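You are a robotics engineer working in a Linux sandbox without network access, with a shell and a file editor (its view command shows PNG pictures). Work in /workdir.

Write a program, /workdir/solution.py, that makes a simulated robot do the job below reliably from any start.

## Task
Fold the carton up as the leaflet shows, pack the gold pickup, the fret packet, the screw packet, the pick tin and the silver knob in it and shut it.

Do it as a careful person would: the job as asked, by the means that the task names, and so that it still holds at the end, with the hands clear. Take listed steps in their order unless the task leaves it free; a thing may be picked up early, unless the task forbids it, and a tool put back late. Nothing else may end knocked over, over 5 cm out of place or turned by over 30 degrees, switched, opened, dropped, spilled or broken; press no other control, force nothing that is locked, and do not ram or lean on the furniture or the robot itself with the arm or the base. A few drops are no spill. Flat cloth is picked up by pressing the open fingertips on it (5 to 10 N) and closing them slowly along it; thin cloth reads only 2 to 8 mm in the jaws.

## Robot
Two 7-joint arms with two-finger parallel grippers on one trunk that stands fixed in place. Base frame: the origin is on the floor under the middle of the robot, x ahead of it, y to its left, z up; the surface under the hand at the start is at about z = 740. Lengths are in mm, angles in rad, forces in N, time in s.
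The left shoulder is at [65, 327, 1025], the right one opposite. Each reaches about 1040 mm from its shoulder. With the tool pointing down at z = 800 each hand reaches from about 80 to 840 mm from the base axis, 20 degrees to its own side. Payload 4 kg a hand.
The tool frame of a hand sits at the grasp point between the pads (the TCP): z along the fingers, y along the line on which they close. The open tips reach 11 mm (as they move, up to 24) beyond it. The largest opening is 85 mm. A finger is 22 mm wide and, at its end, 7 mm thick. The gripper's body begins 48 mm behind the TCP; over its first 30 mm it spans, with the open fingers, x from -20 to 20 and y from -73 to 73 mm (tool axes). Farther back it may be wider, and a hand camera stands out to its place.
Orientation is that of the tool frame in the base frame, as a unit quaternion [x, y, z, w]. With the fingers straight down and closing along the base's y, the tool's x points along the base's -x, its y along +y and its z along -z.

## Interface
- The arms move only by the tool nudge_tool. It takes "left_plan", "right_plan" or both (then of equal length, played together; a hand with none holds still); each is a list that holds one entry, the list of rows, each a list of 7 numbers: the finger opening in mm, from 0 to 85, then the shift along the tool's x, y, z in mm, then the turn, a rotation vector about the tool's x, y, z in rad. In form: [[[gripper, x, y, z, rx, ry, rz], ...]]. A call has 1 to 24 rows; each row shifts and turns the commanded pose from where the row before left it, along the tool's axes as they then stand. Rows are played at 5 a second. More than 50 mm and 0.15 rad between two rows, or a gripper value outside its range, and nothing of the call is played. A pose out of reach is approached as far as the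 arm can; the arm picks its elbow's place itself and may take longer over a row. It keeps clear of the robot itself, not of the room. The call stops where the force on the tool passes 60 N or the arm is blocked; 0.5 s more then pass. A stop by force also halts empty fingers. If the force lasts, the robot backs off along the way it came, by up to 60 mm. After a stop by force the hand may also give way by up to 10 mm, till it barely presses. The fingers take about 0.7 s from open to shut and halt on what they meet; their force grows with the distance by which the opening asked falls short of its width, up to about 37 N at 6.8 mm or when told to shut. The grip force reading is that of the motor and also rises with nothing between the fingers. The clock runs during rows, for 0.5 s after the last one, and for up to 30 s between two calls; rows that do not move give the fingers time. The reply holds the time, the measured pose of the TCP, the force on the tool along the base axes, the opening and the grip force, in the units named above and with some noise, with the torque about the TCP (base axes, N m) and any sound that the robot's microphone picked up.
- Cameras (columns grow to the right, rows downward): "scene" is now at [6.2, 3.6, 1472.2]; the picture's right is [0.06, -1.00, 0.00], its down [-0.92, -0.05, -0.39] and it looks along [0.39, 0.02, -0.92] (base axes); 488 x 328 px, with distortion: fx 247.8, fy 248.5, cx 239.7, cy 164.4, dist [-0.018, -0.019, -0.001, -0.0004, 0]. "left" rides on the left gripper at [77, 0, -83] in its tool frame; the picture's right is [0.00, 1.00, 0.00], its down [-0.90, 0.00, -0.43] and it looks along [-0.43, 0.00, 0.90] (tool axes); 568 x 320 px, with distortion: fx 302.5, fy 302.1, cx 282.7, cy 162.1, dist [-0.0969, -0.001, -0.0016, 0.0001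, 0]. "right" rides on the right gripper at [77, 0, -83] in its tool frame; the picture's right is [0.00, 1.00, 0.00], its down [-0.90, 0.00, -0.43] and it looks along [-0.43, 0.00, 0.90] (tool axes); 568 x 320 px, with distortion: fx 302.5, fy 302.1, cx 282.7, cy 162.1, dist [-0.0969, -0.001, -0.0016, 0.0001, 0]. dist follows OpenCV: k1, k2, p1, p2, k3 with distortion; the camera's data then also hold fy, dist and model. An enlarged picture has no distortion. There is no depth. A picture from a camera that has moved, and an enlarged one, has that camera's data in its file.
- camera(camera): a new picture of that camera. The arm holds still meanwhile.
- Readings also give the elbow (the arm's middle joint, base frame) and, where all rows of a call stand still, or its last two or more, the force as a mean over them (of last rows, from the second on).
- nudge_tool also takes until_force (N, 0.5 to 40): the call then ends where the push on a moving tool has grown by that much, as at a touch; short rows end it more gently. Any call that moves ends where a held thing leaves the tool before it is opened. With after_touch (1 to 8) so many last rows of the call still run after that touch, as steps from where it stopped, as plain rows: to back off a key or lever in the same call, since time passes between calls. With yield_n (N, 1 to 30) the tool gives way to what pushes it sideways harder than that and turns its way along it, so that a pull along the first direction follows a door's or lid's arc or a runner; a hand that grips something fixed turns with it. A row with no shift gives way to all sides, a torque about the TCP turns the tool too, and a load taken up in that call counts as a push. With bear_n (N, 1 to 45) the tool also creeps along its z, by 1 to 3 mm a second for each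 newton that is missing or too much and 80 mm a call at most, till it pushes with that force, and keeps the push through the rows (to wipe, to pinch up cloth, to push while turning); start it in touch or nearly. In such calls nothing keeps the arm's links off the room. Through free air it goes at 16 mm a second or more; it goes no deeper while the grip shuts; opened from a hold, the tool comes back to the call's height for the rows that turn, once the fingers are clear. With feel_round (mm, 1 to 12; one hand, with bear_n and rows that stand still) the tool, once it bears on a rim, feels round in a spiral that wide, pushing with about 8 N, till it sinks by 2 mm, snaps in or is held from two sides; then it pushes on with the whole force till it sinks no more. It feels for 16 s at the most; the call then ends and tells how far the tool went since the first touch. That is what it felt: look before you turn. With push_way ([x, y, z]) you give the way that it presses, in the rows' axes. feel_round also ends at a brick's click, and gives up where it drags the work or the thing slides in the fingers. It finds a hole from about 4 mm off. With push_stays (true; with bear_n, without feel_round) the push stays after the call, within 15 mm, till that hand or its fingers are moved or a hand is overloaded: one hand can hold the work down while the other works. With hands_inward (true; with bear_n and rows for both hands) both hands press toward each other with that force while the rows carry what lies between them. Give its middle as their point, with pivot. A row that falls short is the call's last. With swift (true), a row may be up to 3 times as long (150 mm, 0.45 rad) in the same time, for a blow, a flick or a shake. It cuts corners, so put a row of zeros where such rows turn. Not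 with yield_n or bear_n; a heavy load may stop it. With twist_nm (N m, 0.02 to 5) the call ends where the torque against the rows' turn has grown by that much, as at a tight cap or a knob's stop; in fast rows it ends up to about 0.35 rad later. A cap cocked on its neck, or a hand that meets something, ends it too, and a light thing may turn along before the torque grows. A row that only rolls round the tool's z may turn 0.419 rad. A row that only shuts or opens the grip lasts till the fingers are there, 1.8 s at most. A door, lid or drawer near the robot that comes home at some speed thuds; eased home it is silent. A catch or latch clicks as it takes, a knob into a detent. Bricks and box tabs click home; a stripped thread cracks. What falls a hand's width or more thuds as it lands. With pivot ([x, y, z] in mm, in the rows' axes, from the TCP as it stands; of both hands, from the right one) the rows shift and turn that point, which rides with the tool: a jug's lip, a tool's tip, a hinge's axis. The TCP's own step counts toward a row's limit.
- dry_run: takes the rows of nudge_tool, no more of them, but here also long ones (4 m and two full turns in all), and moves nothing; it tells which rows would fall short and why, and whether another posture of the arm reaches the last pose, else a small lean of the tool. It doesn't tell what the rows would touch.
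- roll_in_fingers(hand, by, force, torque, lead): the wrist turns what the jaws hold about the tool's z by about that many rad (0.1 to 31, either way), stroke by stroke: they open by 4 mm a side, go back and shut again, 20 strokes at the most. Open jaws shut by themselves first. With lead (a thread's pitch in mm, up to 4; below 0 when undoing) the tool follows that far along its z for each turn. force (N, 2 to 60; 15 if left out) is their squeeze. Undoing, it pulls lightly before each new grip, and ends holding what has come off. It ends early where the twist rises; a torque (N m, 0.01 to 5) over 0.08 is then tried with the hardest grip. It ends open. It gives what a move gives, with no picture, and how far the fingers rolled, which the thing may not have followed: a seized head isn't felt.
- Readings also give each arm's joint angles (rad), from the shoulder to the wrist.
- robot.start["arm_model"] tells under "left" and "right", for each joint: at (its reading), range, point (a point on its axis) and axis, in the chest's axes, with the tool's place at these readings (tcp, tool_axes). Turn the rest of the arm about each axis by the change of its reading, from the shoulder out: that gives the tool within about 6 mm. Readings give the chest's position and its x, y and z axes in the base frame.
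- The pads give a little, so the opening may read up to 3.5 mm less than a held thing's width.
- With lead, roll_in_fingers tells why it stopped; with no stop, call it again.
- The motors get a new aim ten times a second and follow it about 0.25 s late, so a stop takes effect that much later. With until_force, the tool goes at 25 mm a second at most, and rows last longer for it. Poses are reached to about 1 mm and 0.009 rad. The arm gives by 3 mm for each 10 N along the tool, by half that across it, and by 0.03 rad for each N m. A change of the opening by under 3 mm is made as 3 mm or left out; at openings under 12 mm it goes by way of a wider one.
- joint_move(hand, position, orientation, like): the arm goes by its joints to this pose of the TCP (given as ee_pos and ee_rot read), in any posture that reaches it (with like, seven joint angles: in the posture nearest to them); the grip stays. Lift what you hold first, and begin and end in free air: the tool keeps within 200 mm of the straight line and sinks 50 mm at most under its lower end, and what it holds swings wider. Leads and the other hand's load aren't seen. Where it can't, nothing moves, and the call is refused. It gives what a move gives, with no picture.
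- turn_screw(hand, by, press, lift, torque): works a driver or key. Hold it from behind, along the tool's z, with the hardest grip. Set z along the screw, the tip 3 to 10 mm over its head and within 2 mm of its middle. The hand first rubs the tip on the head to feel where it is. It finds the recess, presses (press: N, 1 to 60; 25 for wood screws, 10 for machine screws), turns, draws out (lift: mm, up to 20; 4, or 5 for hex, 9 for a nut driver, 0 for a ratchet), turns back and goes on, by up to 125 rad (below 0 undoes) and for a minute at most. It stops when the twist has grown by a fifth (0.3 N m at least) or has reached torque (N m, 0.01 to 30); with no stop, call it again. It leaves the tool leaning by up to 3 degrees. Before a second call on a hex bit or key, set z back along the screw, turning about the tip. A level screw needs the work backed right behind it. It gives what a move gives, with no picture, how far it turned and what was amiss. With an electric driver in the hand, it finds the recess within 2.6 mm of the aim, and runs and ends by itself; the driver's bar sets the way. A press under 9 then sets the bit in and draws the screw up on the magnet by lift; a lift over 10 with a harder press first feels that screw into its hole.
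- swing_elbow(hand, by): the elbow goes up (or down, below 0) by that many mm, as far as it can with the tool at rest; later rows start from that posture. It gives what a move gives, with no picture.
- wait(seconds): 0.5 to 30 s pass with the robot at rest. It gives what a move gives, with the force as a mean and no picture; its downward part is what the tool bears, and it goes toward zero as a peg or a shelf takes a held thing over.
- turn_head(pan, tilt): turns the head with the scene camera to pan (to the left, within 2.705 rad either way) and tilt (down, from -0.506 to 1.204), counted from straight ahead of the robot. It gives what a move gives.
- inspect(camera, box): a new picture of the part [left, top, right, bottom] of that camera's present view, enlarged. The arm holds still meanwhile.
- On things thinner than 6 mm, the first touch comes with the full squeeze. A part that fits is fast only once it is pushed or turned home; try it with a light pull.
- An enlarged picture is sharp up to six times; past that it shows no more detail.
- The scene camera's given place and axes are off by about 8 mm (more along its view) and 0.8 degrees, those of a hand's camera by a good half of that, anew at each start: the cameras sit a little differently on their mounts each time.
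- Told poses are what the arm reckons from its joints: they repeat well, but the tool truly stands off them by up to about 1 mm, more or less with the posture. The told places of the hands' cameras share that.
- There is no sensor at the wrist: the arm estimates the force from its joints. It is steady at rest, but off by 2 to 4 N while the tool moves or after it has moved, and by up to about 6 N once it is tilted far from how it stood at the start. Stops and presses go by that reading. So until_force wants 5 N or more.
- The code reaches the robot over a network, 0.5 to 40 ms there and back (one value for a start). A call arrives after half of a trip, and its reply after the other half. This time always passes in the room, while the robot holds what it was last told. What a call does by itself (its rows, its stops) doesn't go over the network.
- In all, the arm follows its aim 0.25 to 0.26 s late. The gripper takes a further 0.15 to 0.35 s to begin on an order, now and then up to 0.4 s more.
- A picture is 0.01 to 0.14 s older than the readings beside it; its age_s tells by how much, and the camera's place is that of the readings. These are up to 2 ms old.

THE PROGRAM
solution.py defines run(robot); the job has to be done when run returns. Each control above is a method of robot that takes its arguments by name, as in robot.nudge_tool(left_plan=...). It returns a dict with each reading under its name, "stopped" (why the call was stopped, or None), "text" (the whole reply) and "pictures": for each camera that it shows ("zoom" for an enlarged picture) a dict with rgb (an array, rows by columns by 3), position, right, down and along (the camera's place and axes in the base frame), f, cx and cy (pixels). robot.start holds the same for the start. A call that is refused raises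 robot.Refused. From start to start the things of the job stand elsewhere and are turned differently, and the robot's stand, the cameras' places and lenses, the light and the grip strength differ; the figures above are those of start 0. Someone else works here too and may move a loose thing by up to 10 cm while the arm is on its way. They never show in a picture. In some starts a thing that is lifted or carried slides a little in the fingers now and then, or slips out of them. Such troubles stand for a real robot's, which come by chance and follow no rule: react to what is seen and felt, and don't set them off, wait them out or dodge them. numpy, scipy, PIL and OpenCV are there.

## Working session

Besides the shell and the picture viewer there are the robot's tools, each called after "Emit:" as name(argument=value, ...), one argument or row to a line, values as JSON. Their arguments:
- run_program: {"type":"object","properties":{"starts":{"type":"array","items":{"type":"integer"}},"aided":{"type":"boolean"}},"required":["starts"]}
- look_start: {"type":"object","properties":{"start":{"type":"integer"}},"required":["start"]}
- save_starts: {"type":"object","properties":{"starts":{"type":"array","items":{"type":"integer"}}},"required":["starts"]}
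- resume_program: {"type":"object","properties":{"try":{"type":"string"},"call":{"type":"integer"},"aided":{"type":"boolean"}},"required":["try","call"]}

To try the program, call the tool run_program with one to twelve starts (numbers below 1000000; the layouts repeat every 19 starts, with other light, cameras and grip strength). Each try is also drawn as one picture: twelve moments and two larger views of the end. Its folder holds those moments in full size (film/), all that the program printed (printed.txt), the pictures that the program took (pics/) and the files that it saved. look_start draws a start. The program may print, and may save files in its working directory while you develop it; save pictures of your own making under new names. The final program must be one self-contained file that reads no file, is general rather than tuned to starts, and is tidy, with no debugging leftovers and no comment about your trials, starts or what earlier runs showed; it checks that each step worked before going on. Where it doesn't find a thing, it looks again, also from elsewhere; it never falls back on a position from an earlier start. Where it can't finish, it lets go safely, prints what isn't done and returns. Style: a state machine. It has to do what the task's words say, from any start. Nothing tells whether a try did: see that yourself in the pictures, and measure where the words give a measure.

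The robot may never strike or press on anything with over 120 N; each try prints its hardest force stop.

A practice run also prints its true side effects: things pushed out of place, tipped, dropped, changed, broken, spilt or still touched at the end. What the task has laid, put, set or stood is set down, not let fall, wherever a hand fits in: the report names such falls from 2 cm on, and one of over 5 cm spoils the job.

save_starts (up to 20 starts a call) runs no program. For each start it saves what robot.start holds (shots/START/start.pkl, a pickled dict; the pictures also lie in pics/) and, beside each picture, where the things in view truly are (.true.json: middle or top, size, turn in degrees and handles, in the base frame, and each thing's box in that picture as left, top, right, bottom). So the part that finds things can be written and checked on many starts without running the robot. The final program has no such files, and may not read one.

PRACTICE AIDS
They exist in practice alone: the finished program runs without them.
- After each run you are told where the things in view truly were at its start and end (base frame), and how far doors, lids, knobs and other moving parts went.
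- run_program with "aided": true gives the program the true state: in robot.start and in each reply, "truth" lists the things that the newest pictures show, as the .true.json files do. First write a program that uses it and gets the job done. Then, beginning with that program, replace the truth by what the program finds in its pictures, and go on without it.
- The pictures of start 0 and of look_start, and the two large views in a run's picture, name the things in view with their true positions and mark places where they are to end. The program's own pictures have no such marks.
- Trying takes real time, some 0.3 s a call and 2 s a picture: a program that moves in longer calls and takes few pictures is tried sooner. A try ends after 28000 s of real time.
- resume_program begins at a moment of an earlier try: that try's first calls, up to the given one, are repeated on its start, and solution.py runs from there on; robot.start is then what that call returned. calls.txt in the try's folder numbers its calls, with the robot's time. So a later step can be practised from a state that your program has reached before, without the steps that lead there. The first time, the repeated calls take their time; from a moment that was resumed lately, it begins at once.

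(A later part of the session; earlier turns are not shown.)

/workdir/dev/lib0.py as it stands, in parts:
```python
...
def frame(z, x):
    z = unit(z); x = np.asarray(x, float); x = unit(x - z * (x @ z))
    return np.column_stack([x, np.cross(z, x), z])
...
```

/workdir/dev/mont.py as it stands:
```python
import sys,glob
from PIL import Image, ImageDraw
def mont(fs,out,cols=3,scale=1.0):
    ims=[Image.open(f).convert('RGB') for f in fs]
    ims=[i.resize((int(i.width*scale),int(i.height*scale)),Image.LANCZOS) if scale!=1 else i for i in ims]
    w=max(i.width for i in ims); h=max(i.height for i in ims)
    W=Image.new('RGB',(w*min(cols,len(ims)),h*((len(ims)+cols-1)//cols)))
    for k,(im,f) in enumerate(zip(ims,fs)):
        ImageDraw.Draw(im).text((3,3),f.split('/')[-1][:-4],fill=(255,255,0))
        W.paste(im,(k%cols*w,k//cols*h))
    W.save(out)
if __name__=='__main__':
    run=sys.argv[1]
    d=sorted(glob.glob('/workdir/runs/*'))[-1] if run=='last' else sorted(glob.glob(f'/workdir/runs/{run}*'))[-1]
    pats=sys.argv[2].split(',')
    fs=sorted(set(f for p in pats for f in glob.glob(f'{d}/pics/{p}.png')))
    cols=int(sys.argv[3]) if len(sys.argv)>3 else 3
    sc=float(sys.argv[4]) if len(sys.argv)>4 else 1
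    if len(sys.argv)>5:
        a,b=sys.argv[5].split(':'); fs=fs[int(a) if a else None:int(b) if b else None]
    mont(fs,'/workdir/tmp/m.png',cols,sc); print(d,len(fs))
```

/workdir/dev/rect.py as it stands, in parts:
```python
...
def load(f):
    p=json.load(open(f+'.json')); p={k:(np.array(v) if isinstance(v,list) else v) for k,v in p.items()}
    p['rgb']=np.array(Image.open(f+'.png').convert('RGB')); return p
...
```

View /workdir/tmp/all1.png

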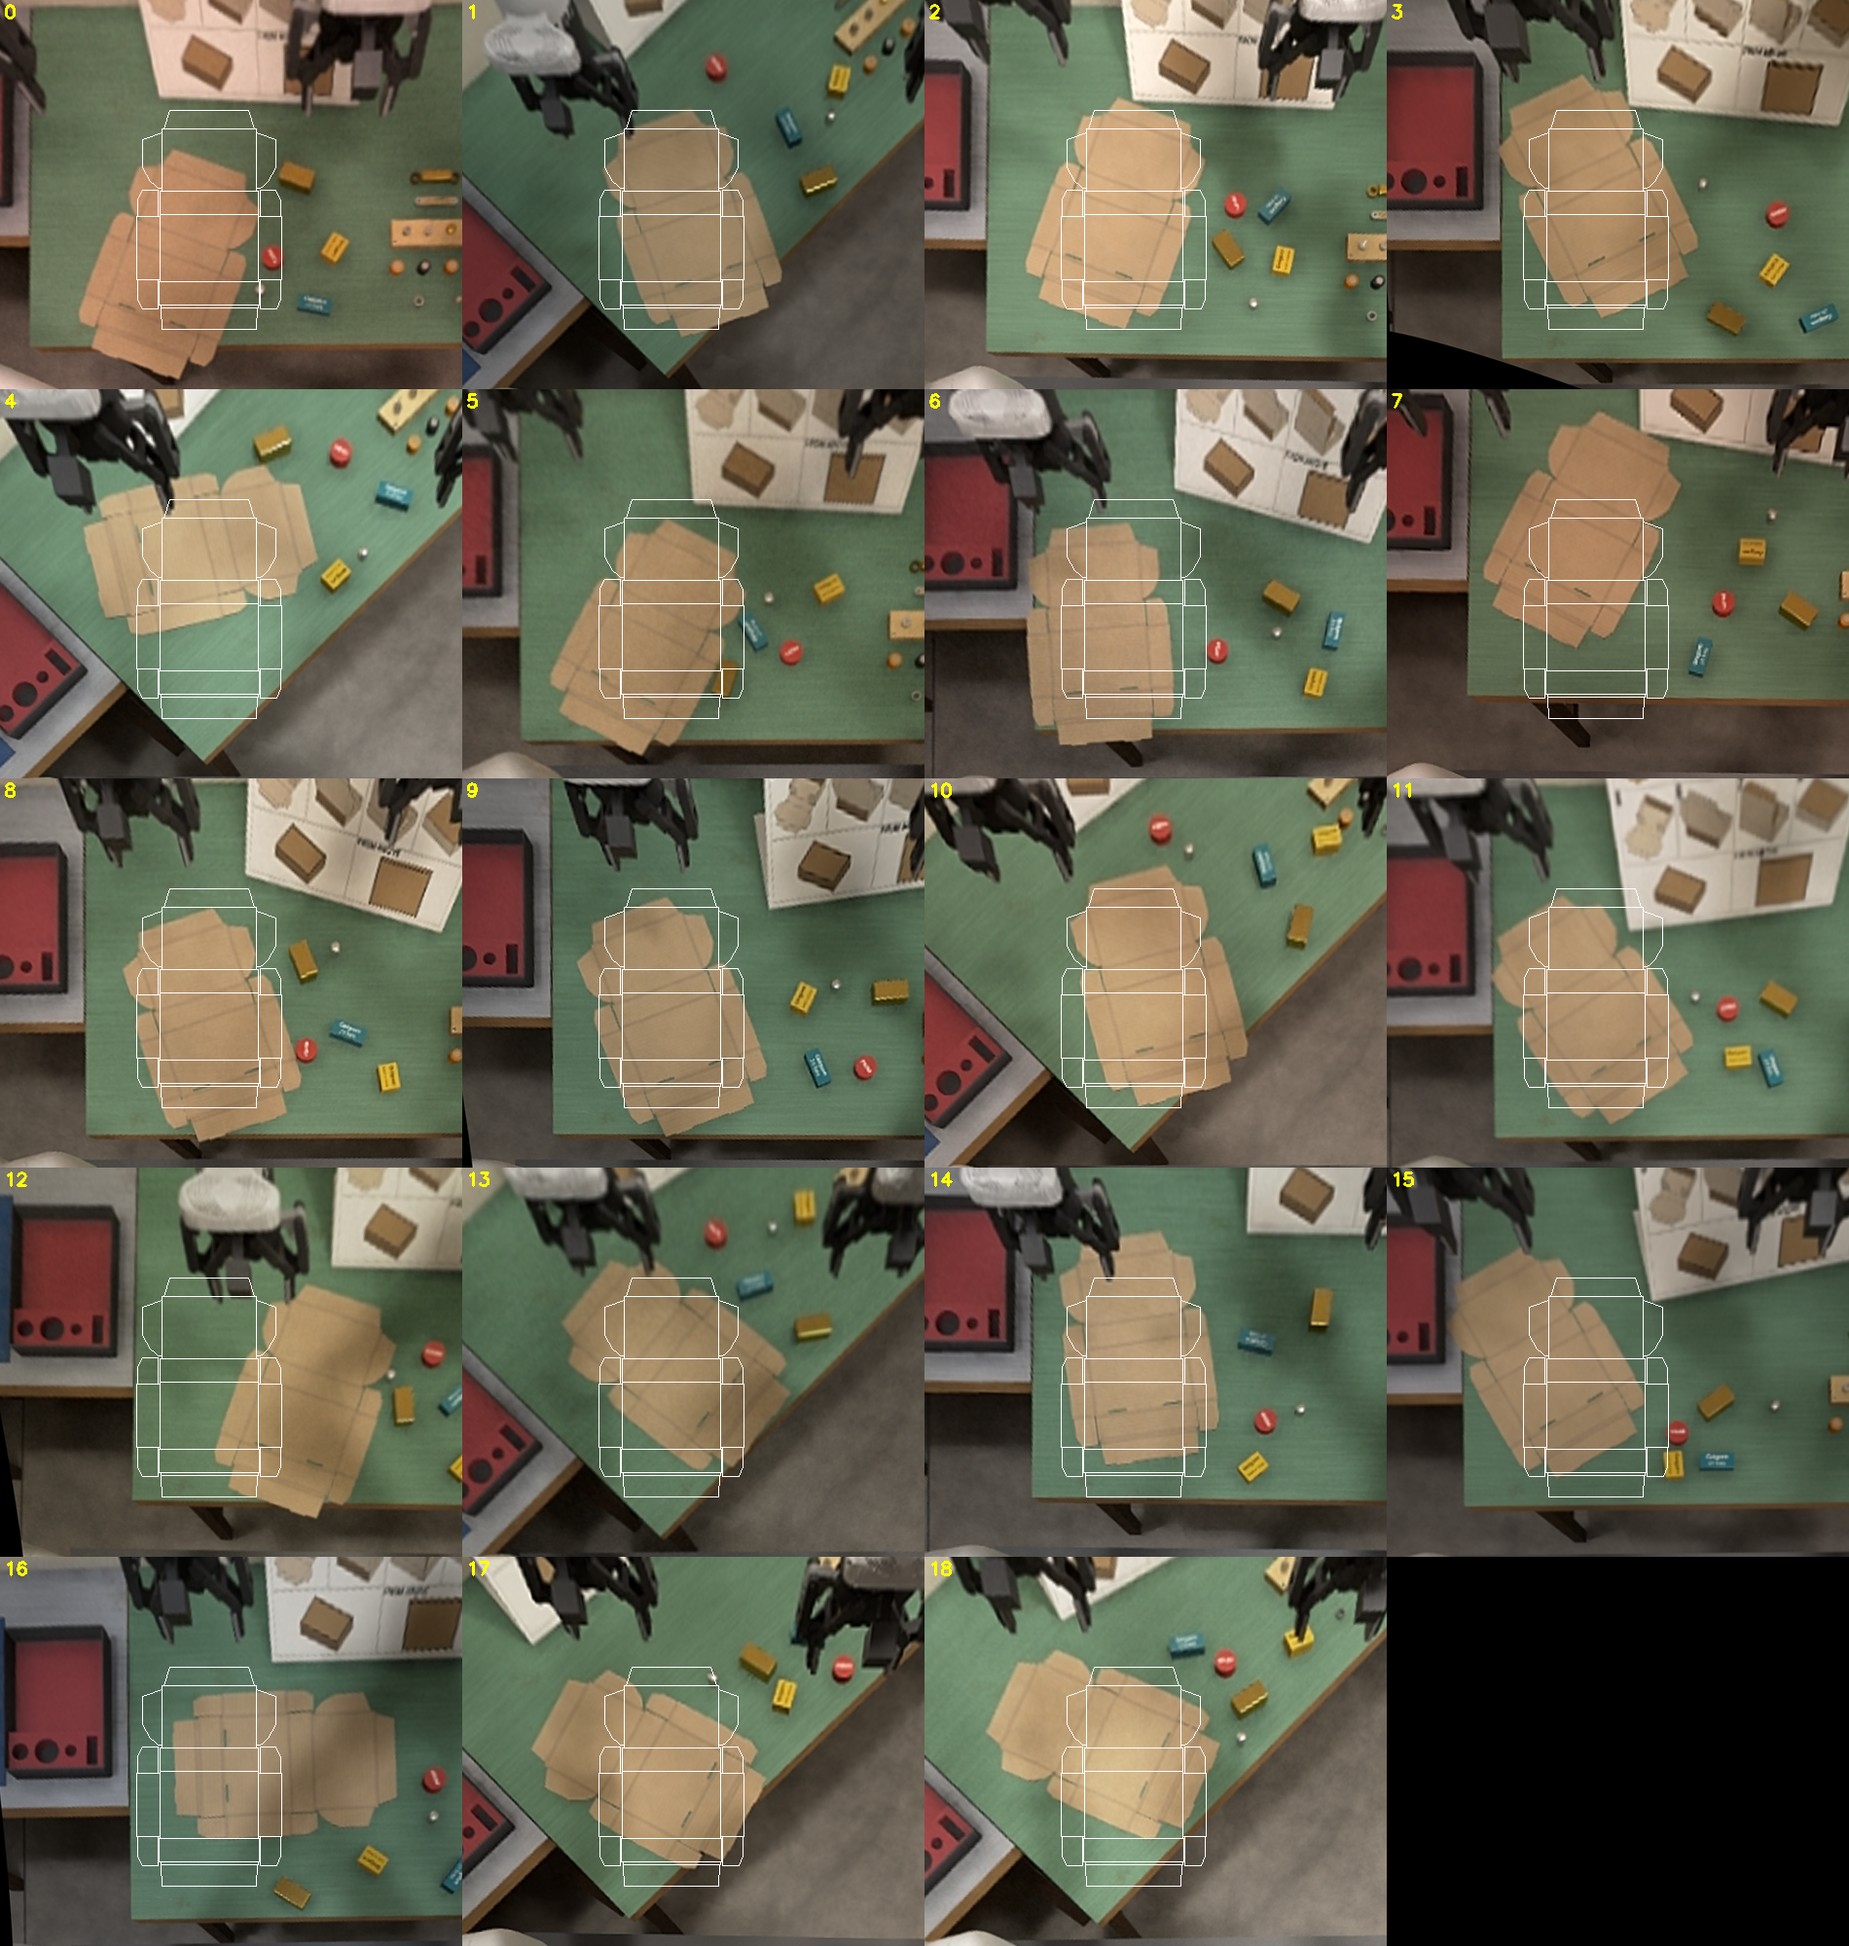

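```bash
cd /workdir; for r in 019 025 035 036; do ls runs/${r}_start14/pics | grep -v json | tail -4; done; python - <<'E'
from PIL import Image
import glob
fs=[sorted(glob.glob(f'/workdir/runs/{r}_start14/pics/*zoom*.png'))[-1] for r in ('019','025','032','036') if glob.glob(f'/workdir/runs/{r}_start14/pics/*zoom*.png')]
print(fs,[Image.open(f).size for f in fs])
import sys; sys.path.insert(0,'dev')
from mont import mont
mont(fs,'tmp/m.png',2,1.0)
print(open(fs[0][:-4]+'.json').read())
E
```

```text
052_scene.png
054_scene.png
055_scene.png
056_zoom.png
091_scene.png
093_scene.png
094_scene.png
095_zoom.png
227_scene.png
228_scene.png
229_zoom.png
232_scene.png
228_scene.png
229_scene.png
230_zoom.png
232_scene.png
['/workdir/runs/019_start14/pics/056_zoom.png', '/workdir/runs/025_start14/pics/095_zoom.png', '/workdir/runs/032_start14/pics/185_zoom.png', '/workdir/runs/036_start14/pics/230_zoom.png'] [(488, 327), (488, 327), (488, 327), (488, 327)]
{"position": [18.8, -2.3, 1483.2], "right": [-0.0317, -0.9995, 0.0], "down": [-0.8452, 0.0268, -0.5338], "along": [0.5335, -0.0169, -0.8456], "f": 1054.3, "cx": 495.2, "cy": 140.8, "age_s": 0.114}
```

View /workdir/tmp/m.png

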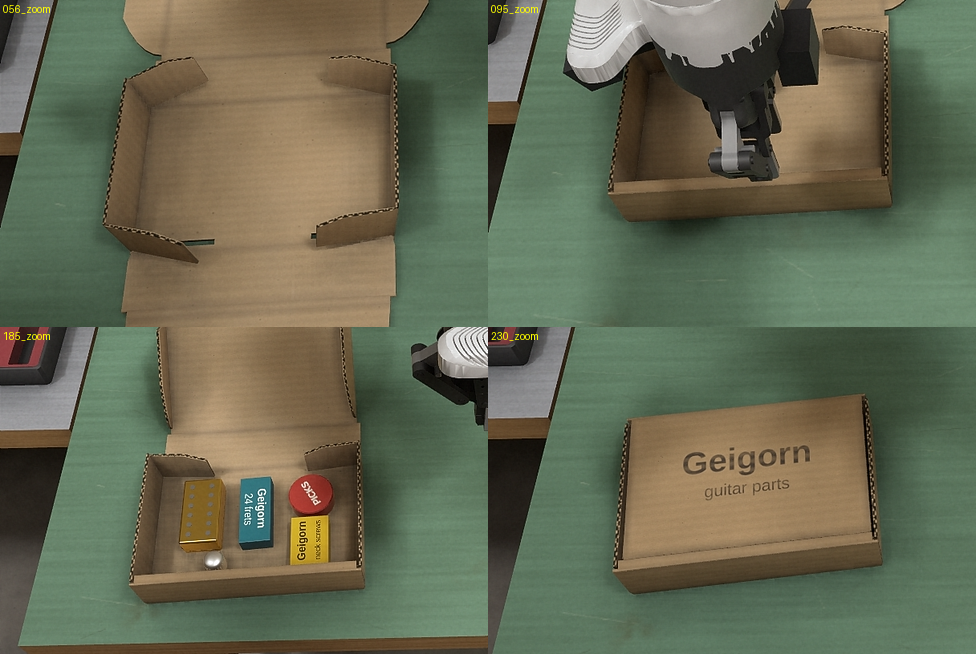

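```bash
cd /workdir; ls runs/036_start14; tail -22 runs/036_start14/printed.txt | cut -c1-220; tail -8 runs/036_start14/calls.txt | cut -c1-200; grep -rh "STOP\|   >" runs/*/printed.txt | cut -c1-170 | sed 's/[0-9]\+/N/g' | sort | uniq -c | sort -rn | head -20; python - <<'E'
import pickle
S=pickle.load(open('/workdir/shots/14/start.pkl','rb'))
print(list(S)); print({k:v for k,v in S['pictures']['scene'].items() if k!='rgb'}); print(S['arm_model']['right'])
E
```

```text
calls.txt
film
film.png
pics
printed.txt
solution.py
push BW=91 FW=90 IW=100 LBE=95 LFE=90 LLW=90 LS=89 L=41 LF=47 RBE=96 RLW=98 RS=89 WT=80 | [404.0, 190.0, 741.0] -84.0 tilt 0 t=331 n=4
down BW=91 FW=90 IW=100 LBE=95 LFE=90 LLW=90 LS=89 L=59 LF=46 RBE=96 RLW=98 RS=89 WT=80 | [404.0, 190.0, 741.0] -84.0 tilt 0 t=333 n=8
take [ 1.2 -2.1  1.8] BW=90 FW=90 IW=100 LBE=95 LFE=90 LLW=90 LS=89 L=60 LF=63 RBE=96 RLW=98 RS=89 WT=80 | [404.0, 190.0, 741.0] -84.0 tilt 0 t=335 n=10
straddle [-0.1  0.  -0.9] BW=90 FW=90 IW=100 LBE=95 LFE=90 LLW=90 LS=89 L=60 LF=62 RBE=96 RLW=98 RS=89 WT=80 | [404.0, 190.0, 741.0] -84.0 tilt 0 t=337 n=12
bend [ 1.8 -3.5  1.3] [-0.8  3.7 -1.3] BW=85 FW=90 IW=100 LBE=95 LFE=90 LLW=90 LS=89 L=66 LF=102 RBE=96 RLW=98 RS=89 WT=80 | [404.0, 190.0, 741.0] -84.0 tilt 0 t=339 n=14
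in [ 0.  -3.4  1.3] [ 0.4  3.  -1.7] BW=87 FW=90 IW=100 LBE=95 LFE=90 LLW=90 LS=89 L=77 LF=106 RBE=95 RLW=98 RS=89 WT=80 | [404.0, 190.0, 741.0] -84.0 tilt 0 t=340 n=16
deeper [ 2.5 -4.4  0. ] [0.4 4.  0.6] BW=87 FW=90 IW=100 LBE=91 LFE=90 LLW=90 LS=89 L=82 LF=93 RBE=91 RLW=98 RS=89 WT=80 | [407.0, 190.0, 741.0] -84.0 tilt 0 t=342 n=18
right off BW=89 FW=90 IW=100 LBE=91 LFE=90 LLW=90 LS=89 L=82 LF=95 RBE=91 RLW=98 RS=89 WT=80 | [406.0, 190.0, 741.0] -84.0 tilt 0 t=343 n=20
shut [-0.5  1.1  2.9] BW=90 FW=90 IW=100 LBE=92 LFE=90 LLW=90 LS=89 L=92 LF=89 RBE=92 RLW=98 RS=89 WT=80 | [405.0, 190.0, 741.0] -84.0 tilt 0 t=345 n=22
left off BW=89 FW=90 IW=100 LBE=90 LFE=90 LLW=90 LS=89 L=93 LF=86 RBE=90 RLW=98 RS=89 WT=80 | [405.0, 190.0, 741.0] -84.0 tilt 0 t=350 n=25
press [ 1.  -1.1  0.6] BW=89 FW=90 IW=100 LBE=90 LFE=90 LLW=90 LS=90 L=94 LF=86 RBE=90 RLW=98 RS=90 WT=80 | [405.0, 190.0, 741.0] -84.0 tilt 0 t=352 n=27
BW=89 FW=90 IW=100 LBE=90 LFE=90 LLW=90 LS=90 L=94 LF=86 RBE=90 RLW=98 RS=90 WT=80 | [405.0, 190.0, 741.0] -84.0 tilt 0 t=354 n=30
BW=89 FW=90 IW=100 LBE=90 LFE=90 LLW=90 LS=90 L=94 LF=86 RBE=90 RLW=98 RS=90 WT=80 | [405.0, 190.0, 741.0] -84.0 tilt 0 t=370 n=34
190 351.5 s camera
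191 352.4 s nudge_tool
192 354.3 s nudge_tool
193 354.3 s camera
194 354.4 s camera
195 354.4 s inspect
196 369.9 s wait
197 369.9 s camera
      5   STOP stopped in row N (right hand): the force on the tool changed by as much as was asked; the commanded pose now lies on the row's line, as far along as the tool got
      2    > heard: click, click
      1   STOP stopped in row N (right hand): the force on the tool passed its limit at N N (the readings are fro
      1   STOP stopped in row N (left hand): the held thing left the tool; the commanded pose is now the measured o
      1   STOP stopped in row N (left hand): the force on the tool passed its limit at N N (the readings are from 
      1   STOP stopped in row N (left hand): the force on the tool changed by as much as was asked; the commanded pose now lies on the row's line, as far along as the tool got
      1    > left hand out of reach, approached as far as the arm can: row N (row N: joint N at its end (N is at the shoulder); short by N.N mm and N.N rad)
['stopped', 'text', 't', 'left_ee_pos', 'left_ee_rot', 'left_ft_force', 'left_torque', 'left_gripper_width', 'left_grip_force', 'left_joint angles', 'left_elbow', 'right_ee_pos', 'right_ee_rot', 'right_ft_force', 'right_torque', 'right_gripper_width', 'right_grip_force', 'right_joint angles', 'right_elbow', 'chest position', 'chest axes', 'head pan, tilt', 'pictures', 'arm_model']
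{'position': array([  18.7,   -2.4, 1483.2]), 'right': array([-0.0313, -0.9995,  0.    ]), 'down': array([-0.8452,  0.0265, -0.5338]), 'along': array([ 0.5335, -0.0167, -0.8456]), 'f': 239.1, 'cx': 239.7, 'cy': 164.4, 'fy': 239.7, 'dist': array([-0.018 , -0.019 , -0.001 , -0.0004,  0.    ]), 'model': 'radial', 'age_s': 0.138}
{'at': [-0.44454, 0.57194, -1.13953, 1.45944, 0.52098, 1.4371, 2.44154], 'range': [[-3.05433, 3.05433], [-2.19911, 2.19911], [-3.05433, 3.05433], [0.03491, 2.53073], [-3.05433, 3.05433], [-2.04204, 2.04204], [-3.05433, 3.05433]], 'point': [[60.0, -330.0, -128.4], [57.7, -334.9, 0.0], [157.7, -389.6, 176.9], [257.3, -434.0, 356.9], [412.0, -296.3, 332.7], [492.2, -228.5, 318.8], [492.5, -228.5, 151.3]], 'axis': [[0.0, 0.0, 1.0], [0.43, 0.9028, 0.0], [-0.4886, 0.2327, -0.8409], [-0.5099, 0.7059, 0.4917], [-0.7579, -0.639, 0.1314], [-0.6448, 0.7643, -0.0021], [-0.0028, 0.0004, 1.0]], 'slides': [False, False, False, False, False, False, False], 'tcp': [492.9, -228.5, 9.3], 'tool_axes': [[-1.0, -0.0008, -0.0028], [-0.0008, 1.0, -0.0004], [0.0028, -0.0004, -1.0]]}
```

```bash
mkdir -p /workdir/src; cd /workdir; cat > src/a_base.py <<'E'
"""Folds a mailer carton, packs five guitar parts in it and shuts it.

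Lengths are in mm and angles in degrees. The carton's frame has its origin in the middle of the
base, X to the right and Y toward the lid. A crease angle is 0 where the card lies flat.
"""
import re
from typing import NamedTuple

import cv2
import numpy as np
from scipy import ndimage, optimize, sparse
from scipy.spatial.transform import Rotation

TABLE = 740.0
HANDS = ("left", "right")
OTHER = {"left": "right", "right": "left"}
SIGN = {"left": -1, "right": 1}
SHOULDER = {"left": np.array([65.0, 327.0, 1025.0]), "right": np.array([65.0, -327.0, 1025.0])}
POSTURE = [-0.3, 0.5, -0.8, 1.5, 0.35, 1.3, 2.55]
DOWN = np.array([[0.0, -1, 0], [-1, 0, 0], [0, 0, -1]])
TIP_HALF_WIDTH, TIP_THICKNESS = 11.0, 5.3


class Hitch(Exception):
    """A step went wrong and may be tried again."""


# ---------------------------------------------------------------- geometry

def sin(a):
    return np.sin(np.radians(a))


def cos(a):
    return np.cos(np.radians(a))


def unit(v):
    return np.asarray(v, float) / np.linalg.norm(v)


def wrap(a, low=-180.0, period=360.0):
    return (a - low) % period + low


def turn(*vector):
    """The matrix of a rotation vector."""
    return cv2.Rodrigues(np.radians(np.array(vector, float)))[0]


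def tip_reach(gap):
    """How far the fingertips stand beyond the TCP at this opening."""
    return float(np.interp(gap, [0, 20, 40, 50, 60, 72, 85], [24.4, 24.7, 23.0, 21.5, 19.4, 16.0, 11.2]))


class Pose(NamedTuple):
    """A hand's TCP, axes and opening."""
    p: np.ndarray
    R: np.ndarray
    gap: float

    def shifted(self, v):
        return self._replace(p=self.p + v)

    def raised(self, dz):
        return self.shifted([0, 0, dz])

    def above(self, height):
        return self.raised(max(0.0, TABLE + height - self.p[2]))

    def drawn(self, d):
        return self.shifted(-d * self.R[:, 2])

    def opened(self, gap):
        return self._replace(gap=gap)


class Frame:
    """A frame on the table, in which hand poses are given by the place of the fingertips."""

    def __init__(self, x, y, yaw=-90.0):
        self.place = np.array([x, y, yaw], float)
        self.origin, self.R = np.array([x, y, TABLE]), turn(0, 0, yaw)

    def point(self, v):
        return np.asarray(v, float) @ self.R.T + self.origin

    def vector(self, *v):
        return self.R @ v

    def local(self, p):
        return (np.asarray(p, float) - self.origin) @ self.R

    @staticmethod
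    def axes(lean, roll):
        return turn(-lean[1], lean[0], 0) @ turn(0, 0, roll) @ DOWN

    def pose(self, tip, lean=(0, 0), roll=0, gap=0.0, pad=None):
        """The wrist leans toward X and Y by lean. With pad, tip is the pad of the finger on that side."""
        R = self.axes(lean, roll)
        side = 0 if pad is None else np.sign(R[:2, 1] @ pad) * gap / 2
        return Pose(self.point(tip - R @ [0, side, tip_reach(gap)]), self.R @ R, gap)

    def poke(self, point, normal, lean=(0, 0), roll=0):
        """Shut fingers that just touch a face at this point."""
        n = unit(normal)
        across = abs(n @ self.axes(lean, roll))
        return self.pose(point + n * (TIP_HALF_WIDTH * across[0] + TIP_THICKNESS * across[1]), lean, roll)


# ---------------------------------------------------------------- arms

class Arms:
    """Moves the hands through poses given in the base frame."""

    # Turns are spread about the middle of each wrist's range, so that they never cross its ends.
    MIDDLE = {h: turn(0, 0, -90 - 110 * SIGN[h]) @ DOWN for h in HANDS}

    def __init__(self, robot):
        self.robot, self.reply, self.heard = robot, robot.start, ""
        self.aim = {h: self.measured(h) for h in HANDS}

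    def measured(self, hand):
        R = Rotation.from_quat(self.reply[hand + "_ee_rot"]).as_matrix()
        return Pose(np.array(self.reply[hand + "_ee_pos"], float), R, float(np.clip(self.gap(hand), 0, 85)))

    def gap(self, hand):
        return float(self.reply[hand + "_gripper_width"])

    def lag(self, hand):
        """How far the hand is held off its aim."""
        return self.measured(hand).p - self.aim[hand].p

    def sync(self, *hands):
        for h in hands:
            self.aim[h] = self.measured(h).opened(self.aim[h].gap)

    def call(self, name, **arguments):
        reply = getattr(self.robot, name)(**arguments)
        if "left_ee_pos" in reply:
            self.reply = reply
        self.heard += "".join(re.findall(r"heard:.*", reply["text"]))
        return reply

    def wait(self, seconds):
        self.call("wait", seconds=seconds)

    def jump(self, hand, pose):
        """Goes to a pose in free air and in the working posture."""
        try:
            self.call("joint_move", hand=hand, position=pose.p.tolist(), like=POSTURE,
                      orientation=Rotation.from_matrix(pose.R).as_quat().tolist())
            self.sync(hand)
        except self.robot.Refused:
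            pass
        self.move(hand, [pose])

    def move(self, hand, way, step=45.0):
        self.go(step=step, **{hand: way})

    def go(self, step=45.0, **ways):
        """Plays lists of poses, one for each hand that moves; the shorter list rests at its end."""
        rows = self.spread(ways, step)
        while rows:
            count = len(rows) % 24 or 24
            plans = {h + "_plan": [self.relative([self.aim[h]] + [row[h] for row in rows[:count]])] for h in rows[0]}
            stopped = self.call("nudge_tool", **plans)["stopped"]
            if not stopped:
                self.aim.update(rows[count - 1])
                rows = rows[count:]
                continue
            number = re.search(r"row (\d+)", stopped)
            count = min(count, int(number[1])) if number else count
            self.aim.update(rows[count - 1])
            wanted = dict(self.aim)
            self.sync(*HANDS)
            if "left the tool" not in stopped:
                raise Hitch(stopped.split(";")[0])
            rows = self.spread({h: [row.get(h, wanted[h]) for row in rows[count - 1:]] for h in HANDS}, step)

    def spread(self, ways, step):
        """Cuts the ways into rows that are short enough for the robot."""
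        rows, last = [], dict(self.aim)
        for i in range(max(map(len, ways.values()))):
            goal = {h: way[min(i, len(way) - 1)] for h, way in ways.items()}
            ends = {h: Rotation.from_matrix(self.MIDDLE[h].T @ np.array([last[h].R, goal[h].R])).as_rotvec(True)
                    for h in ways}
            length = max(max(np.linalg.norm(goal[h].p - last[h].p) / step, np.linalg.norm(b - a) / 8.2)
                         for h, (a, b) in ends.items())
            for u in np.linspace(0, 1, int(length) + 2)[1:]:
                rows.append({h: Pose(last[h].p + u * (goal[h].p - last[h].p),
                                     self.MIDDLE[h] @ turn(*(a + u * (b - a))), goal[h].gap)
                             for h, (a, b) in ends.items()})
            last = goal
        return rows

    @staticmethod
    def relative(poses):
        return [[float(b.gap), *(a.R.T @ (b.p - a.p)).tolist(), *Rotation.from_matrix(a.R.T @ b.R).as_rotvec().tolist()]
                for a, b in zip(poses, poses[1:])]

E
cat > dev/s1.py <<'E'
def run(robot):
    A = Arms(robot); T = {}
    def cam(c):
        r = A.call("camera", camera=c)
        for t in r.get("truth", []): T[t["name"]] = t
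        return r["pictures"][c]
    park = {h: Frame(300, -450 * SIGN[h]).pose([0, 0, 310]) for h in HANDS}
    for h in HANDS:
        A.jump(h, park[h]); print(h, np.round(A.reply[h + "_joint angles"], 1), A.reply["t"], np.round(A.lag(h)))
    A.call("turn_head", pan=0.0, tilt=0.98)
    cam("scene")
    A.call("inspect", camera="scene", box=[94, 50, 394, 252])
    A.call("inspect", camera="scene", box=[220, 70, 400, 191])
    A.call("inspect", camera="scene", box=[220, 130, 400, 251])
    c = T["carton"]; C = Frame(*c["centre"][:2], c["yaw"])
    m = C.point([0, 57, 0])
    for roll in (0, -90, -180):
        A.move("right", [Frame(min(m[0], 540), min(m[1], 170)).pose([0, 0, 230], roll=roll, gap=85)]); cam("right")
    for k, name in enumerate(["gold pickup", "fret packet", "screw packet", "pick tin", "silver knob"]):
        t = T[name]; d = np.array(t["centre"][:2]) - SHOULDER["right"][:2]; r = np.linalg.norm(d)
        lean = np.degrees(np.arcsin(max(0, r - 690) / 333)); u = -d / r
        F = Frame(*t["centre"][:2]); l = F.R.T[:2, :2] @ u * lean
        A.move("right", [F.pose([0, 0, 10], lean=l, roll=[0, -40, -90, -130, -20][k] if lean == 0 else 0, gap=85).drawn(80)]); cam("right")
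        if np.linalg.norm(A.lag("right")) > 3: print(name, r, lean, A.lag("right"))
    print(sorted(n for n in T if "carton" not in n))
E
cat src/a_base.py dev/s1.py > solution.py; python -c "import solution"
```

```text
(no output)
```

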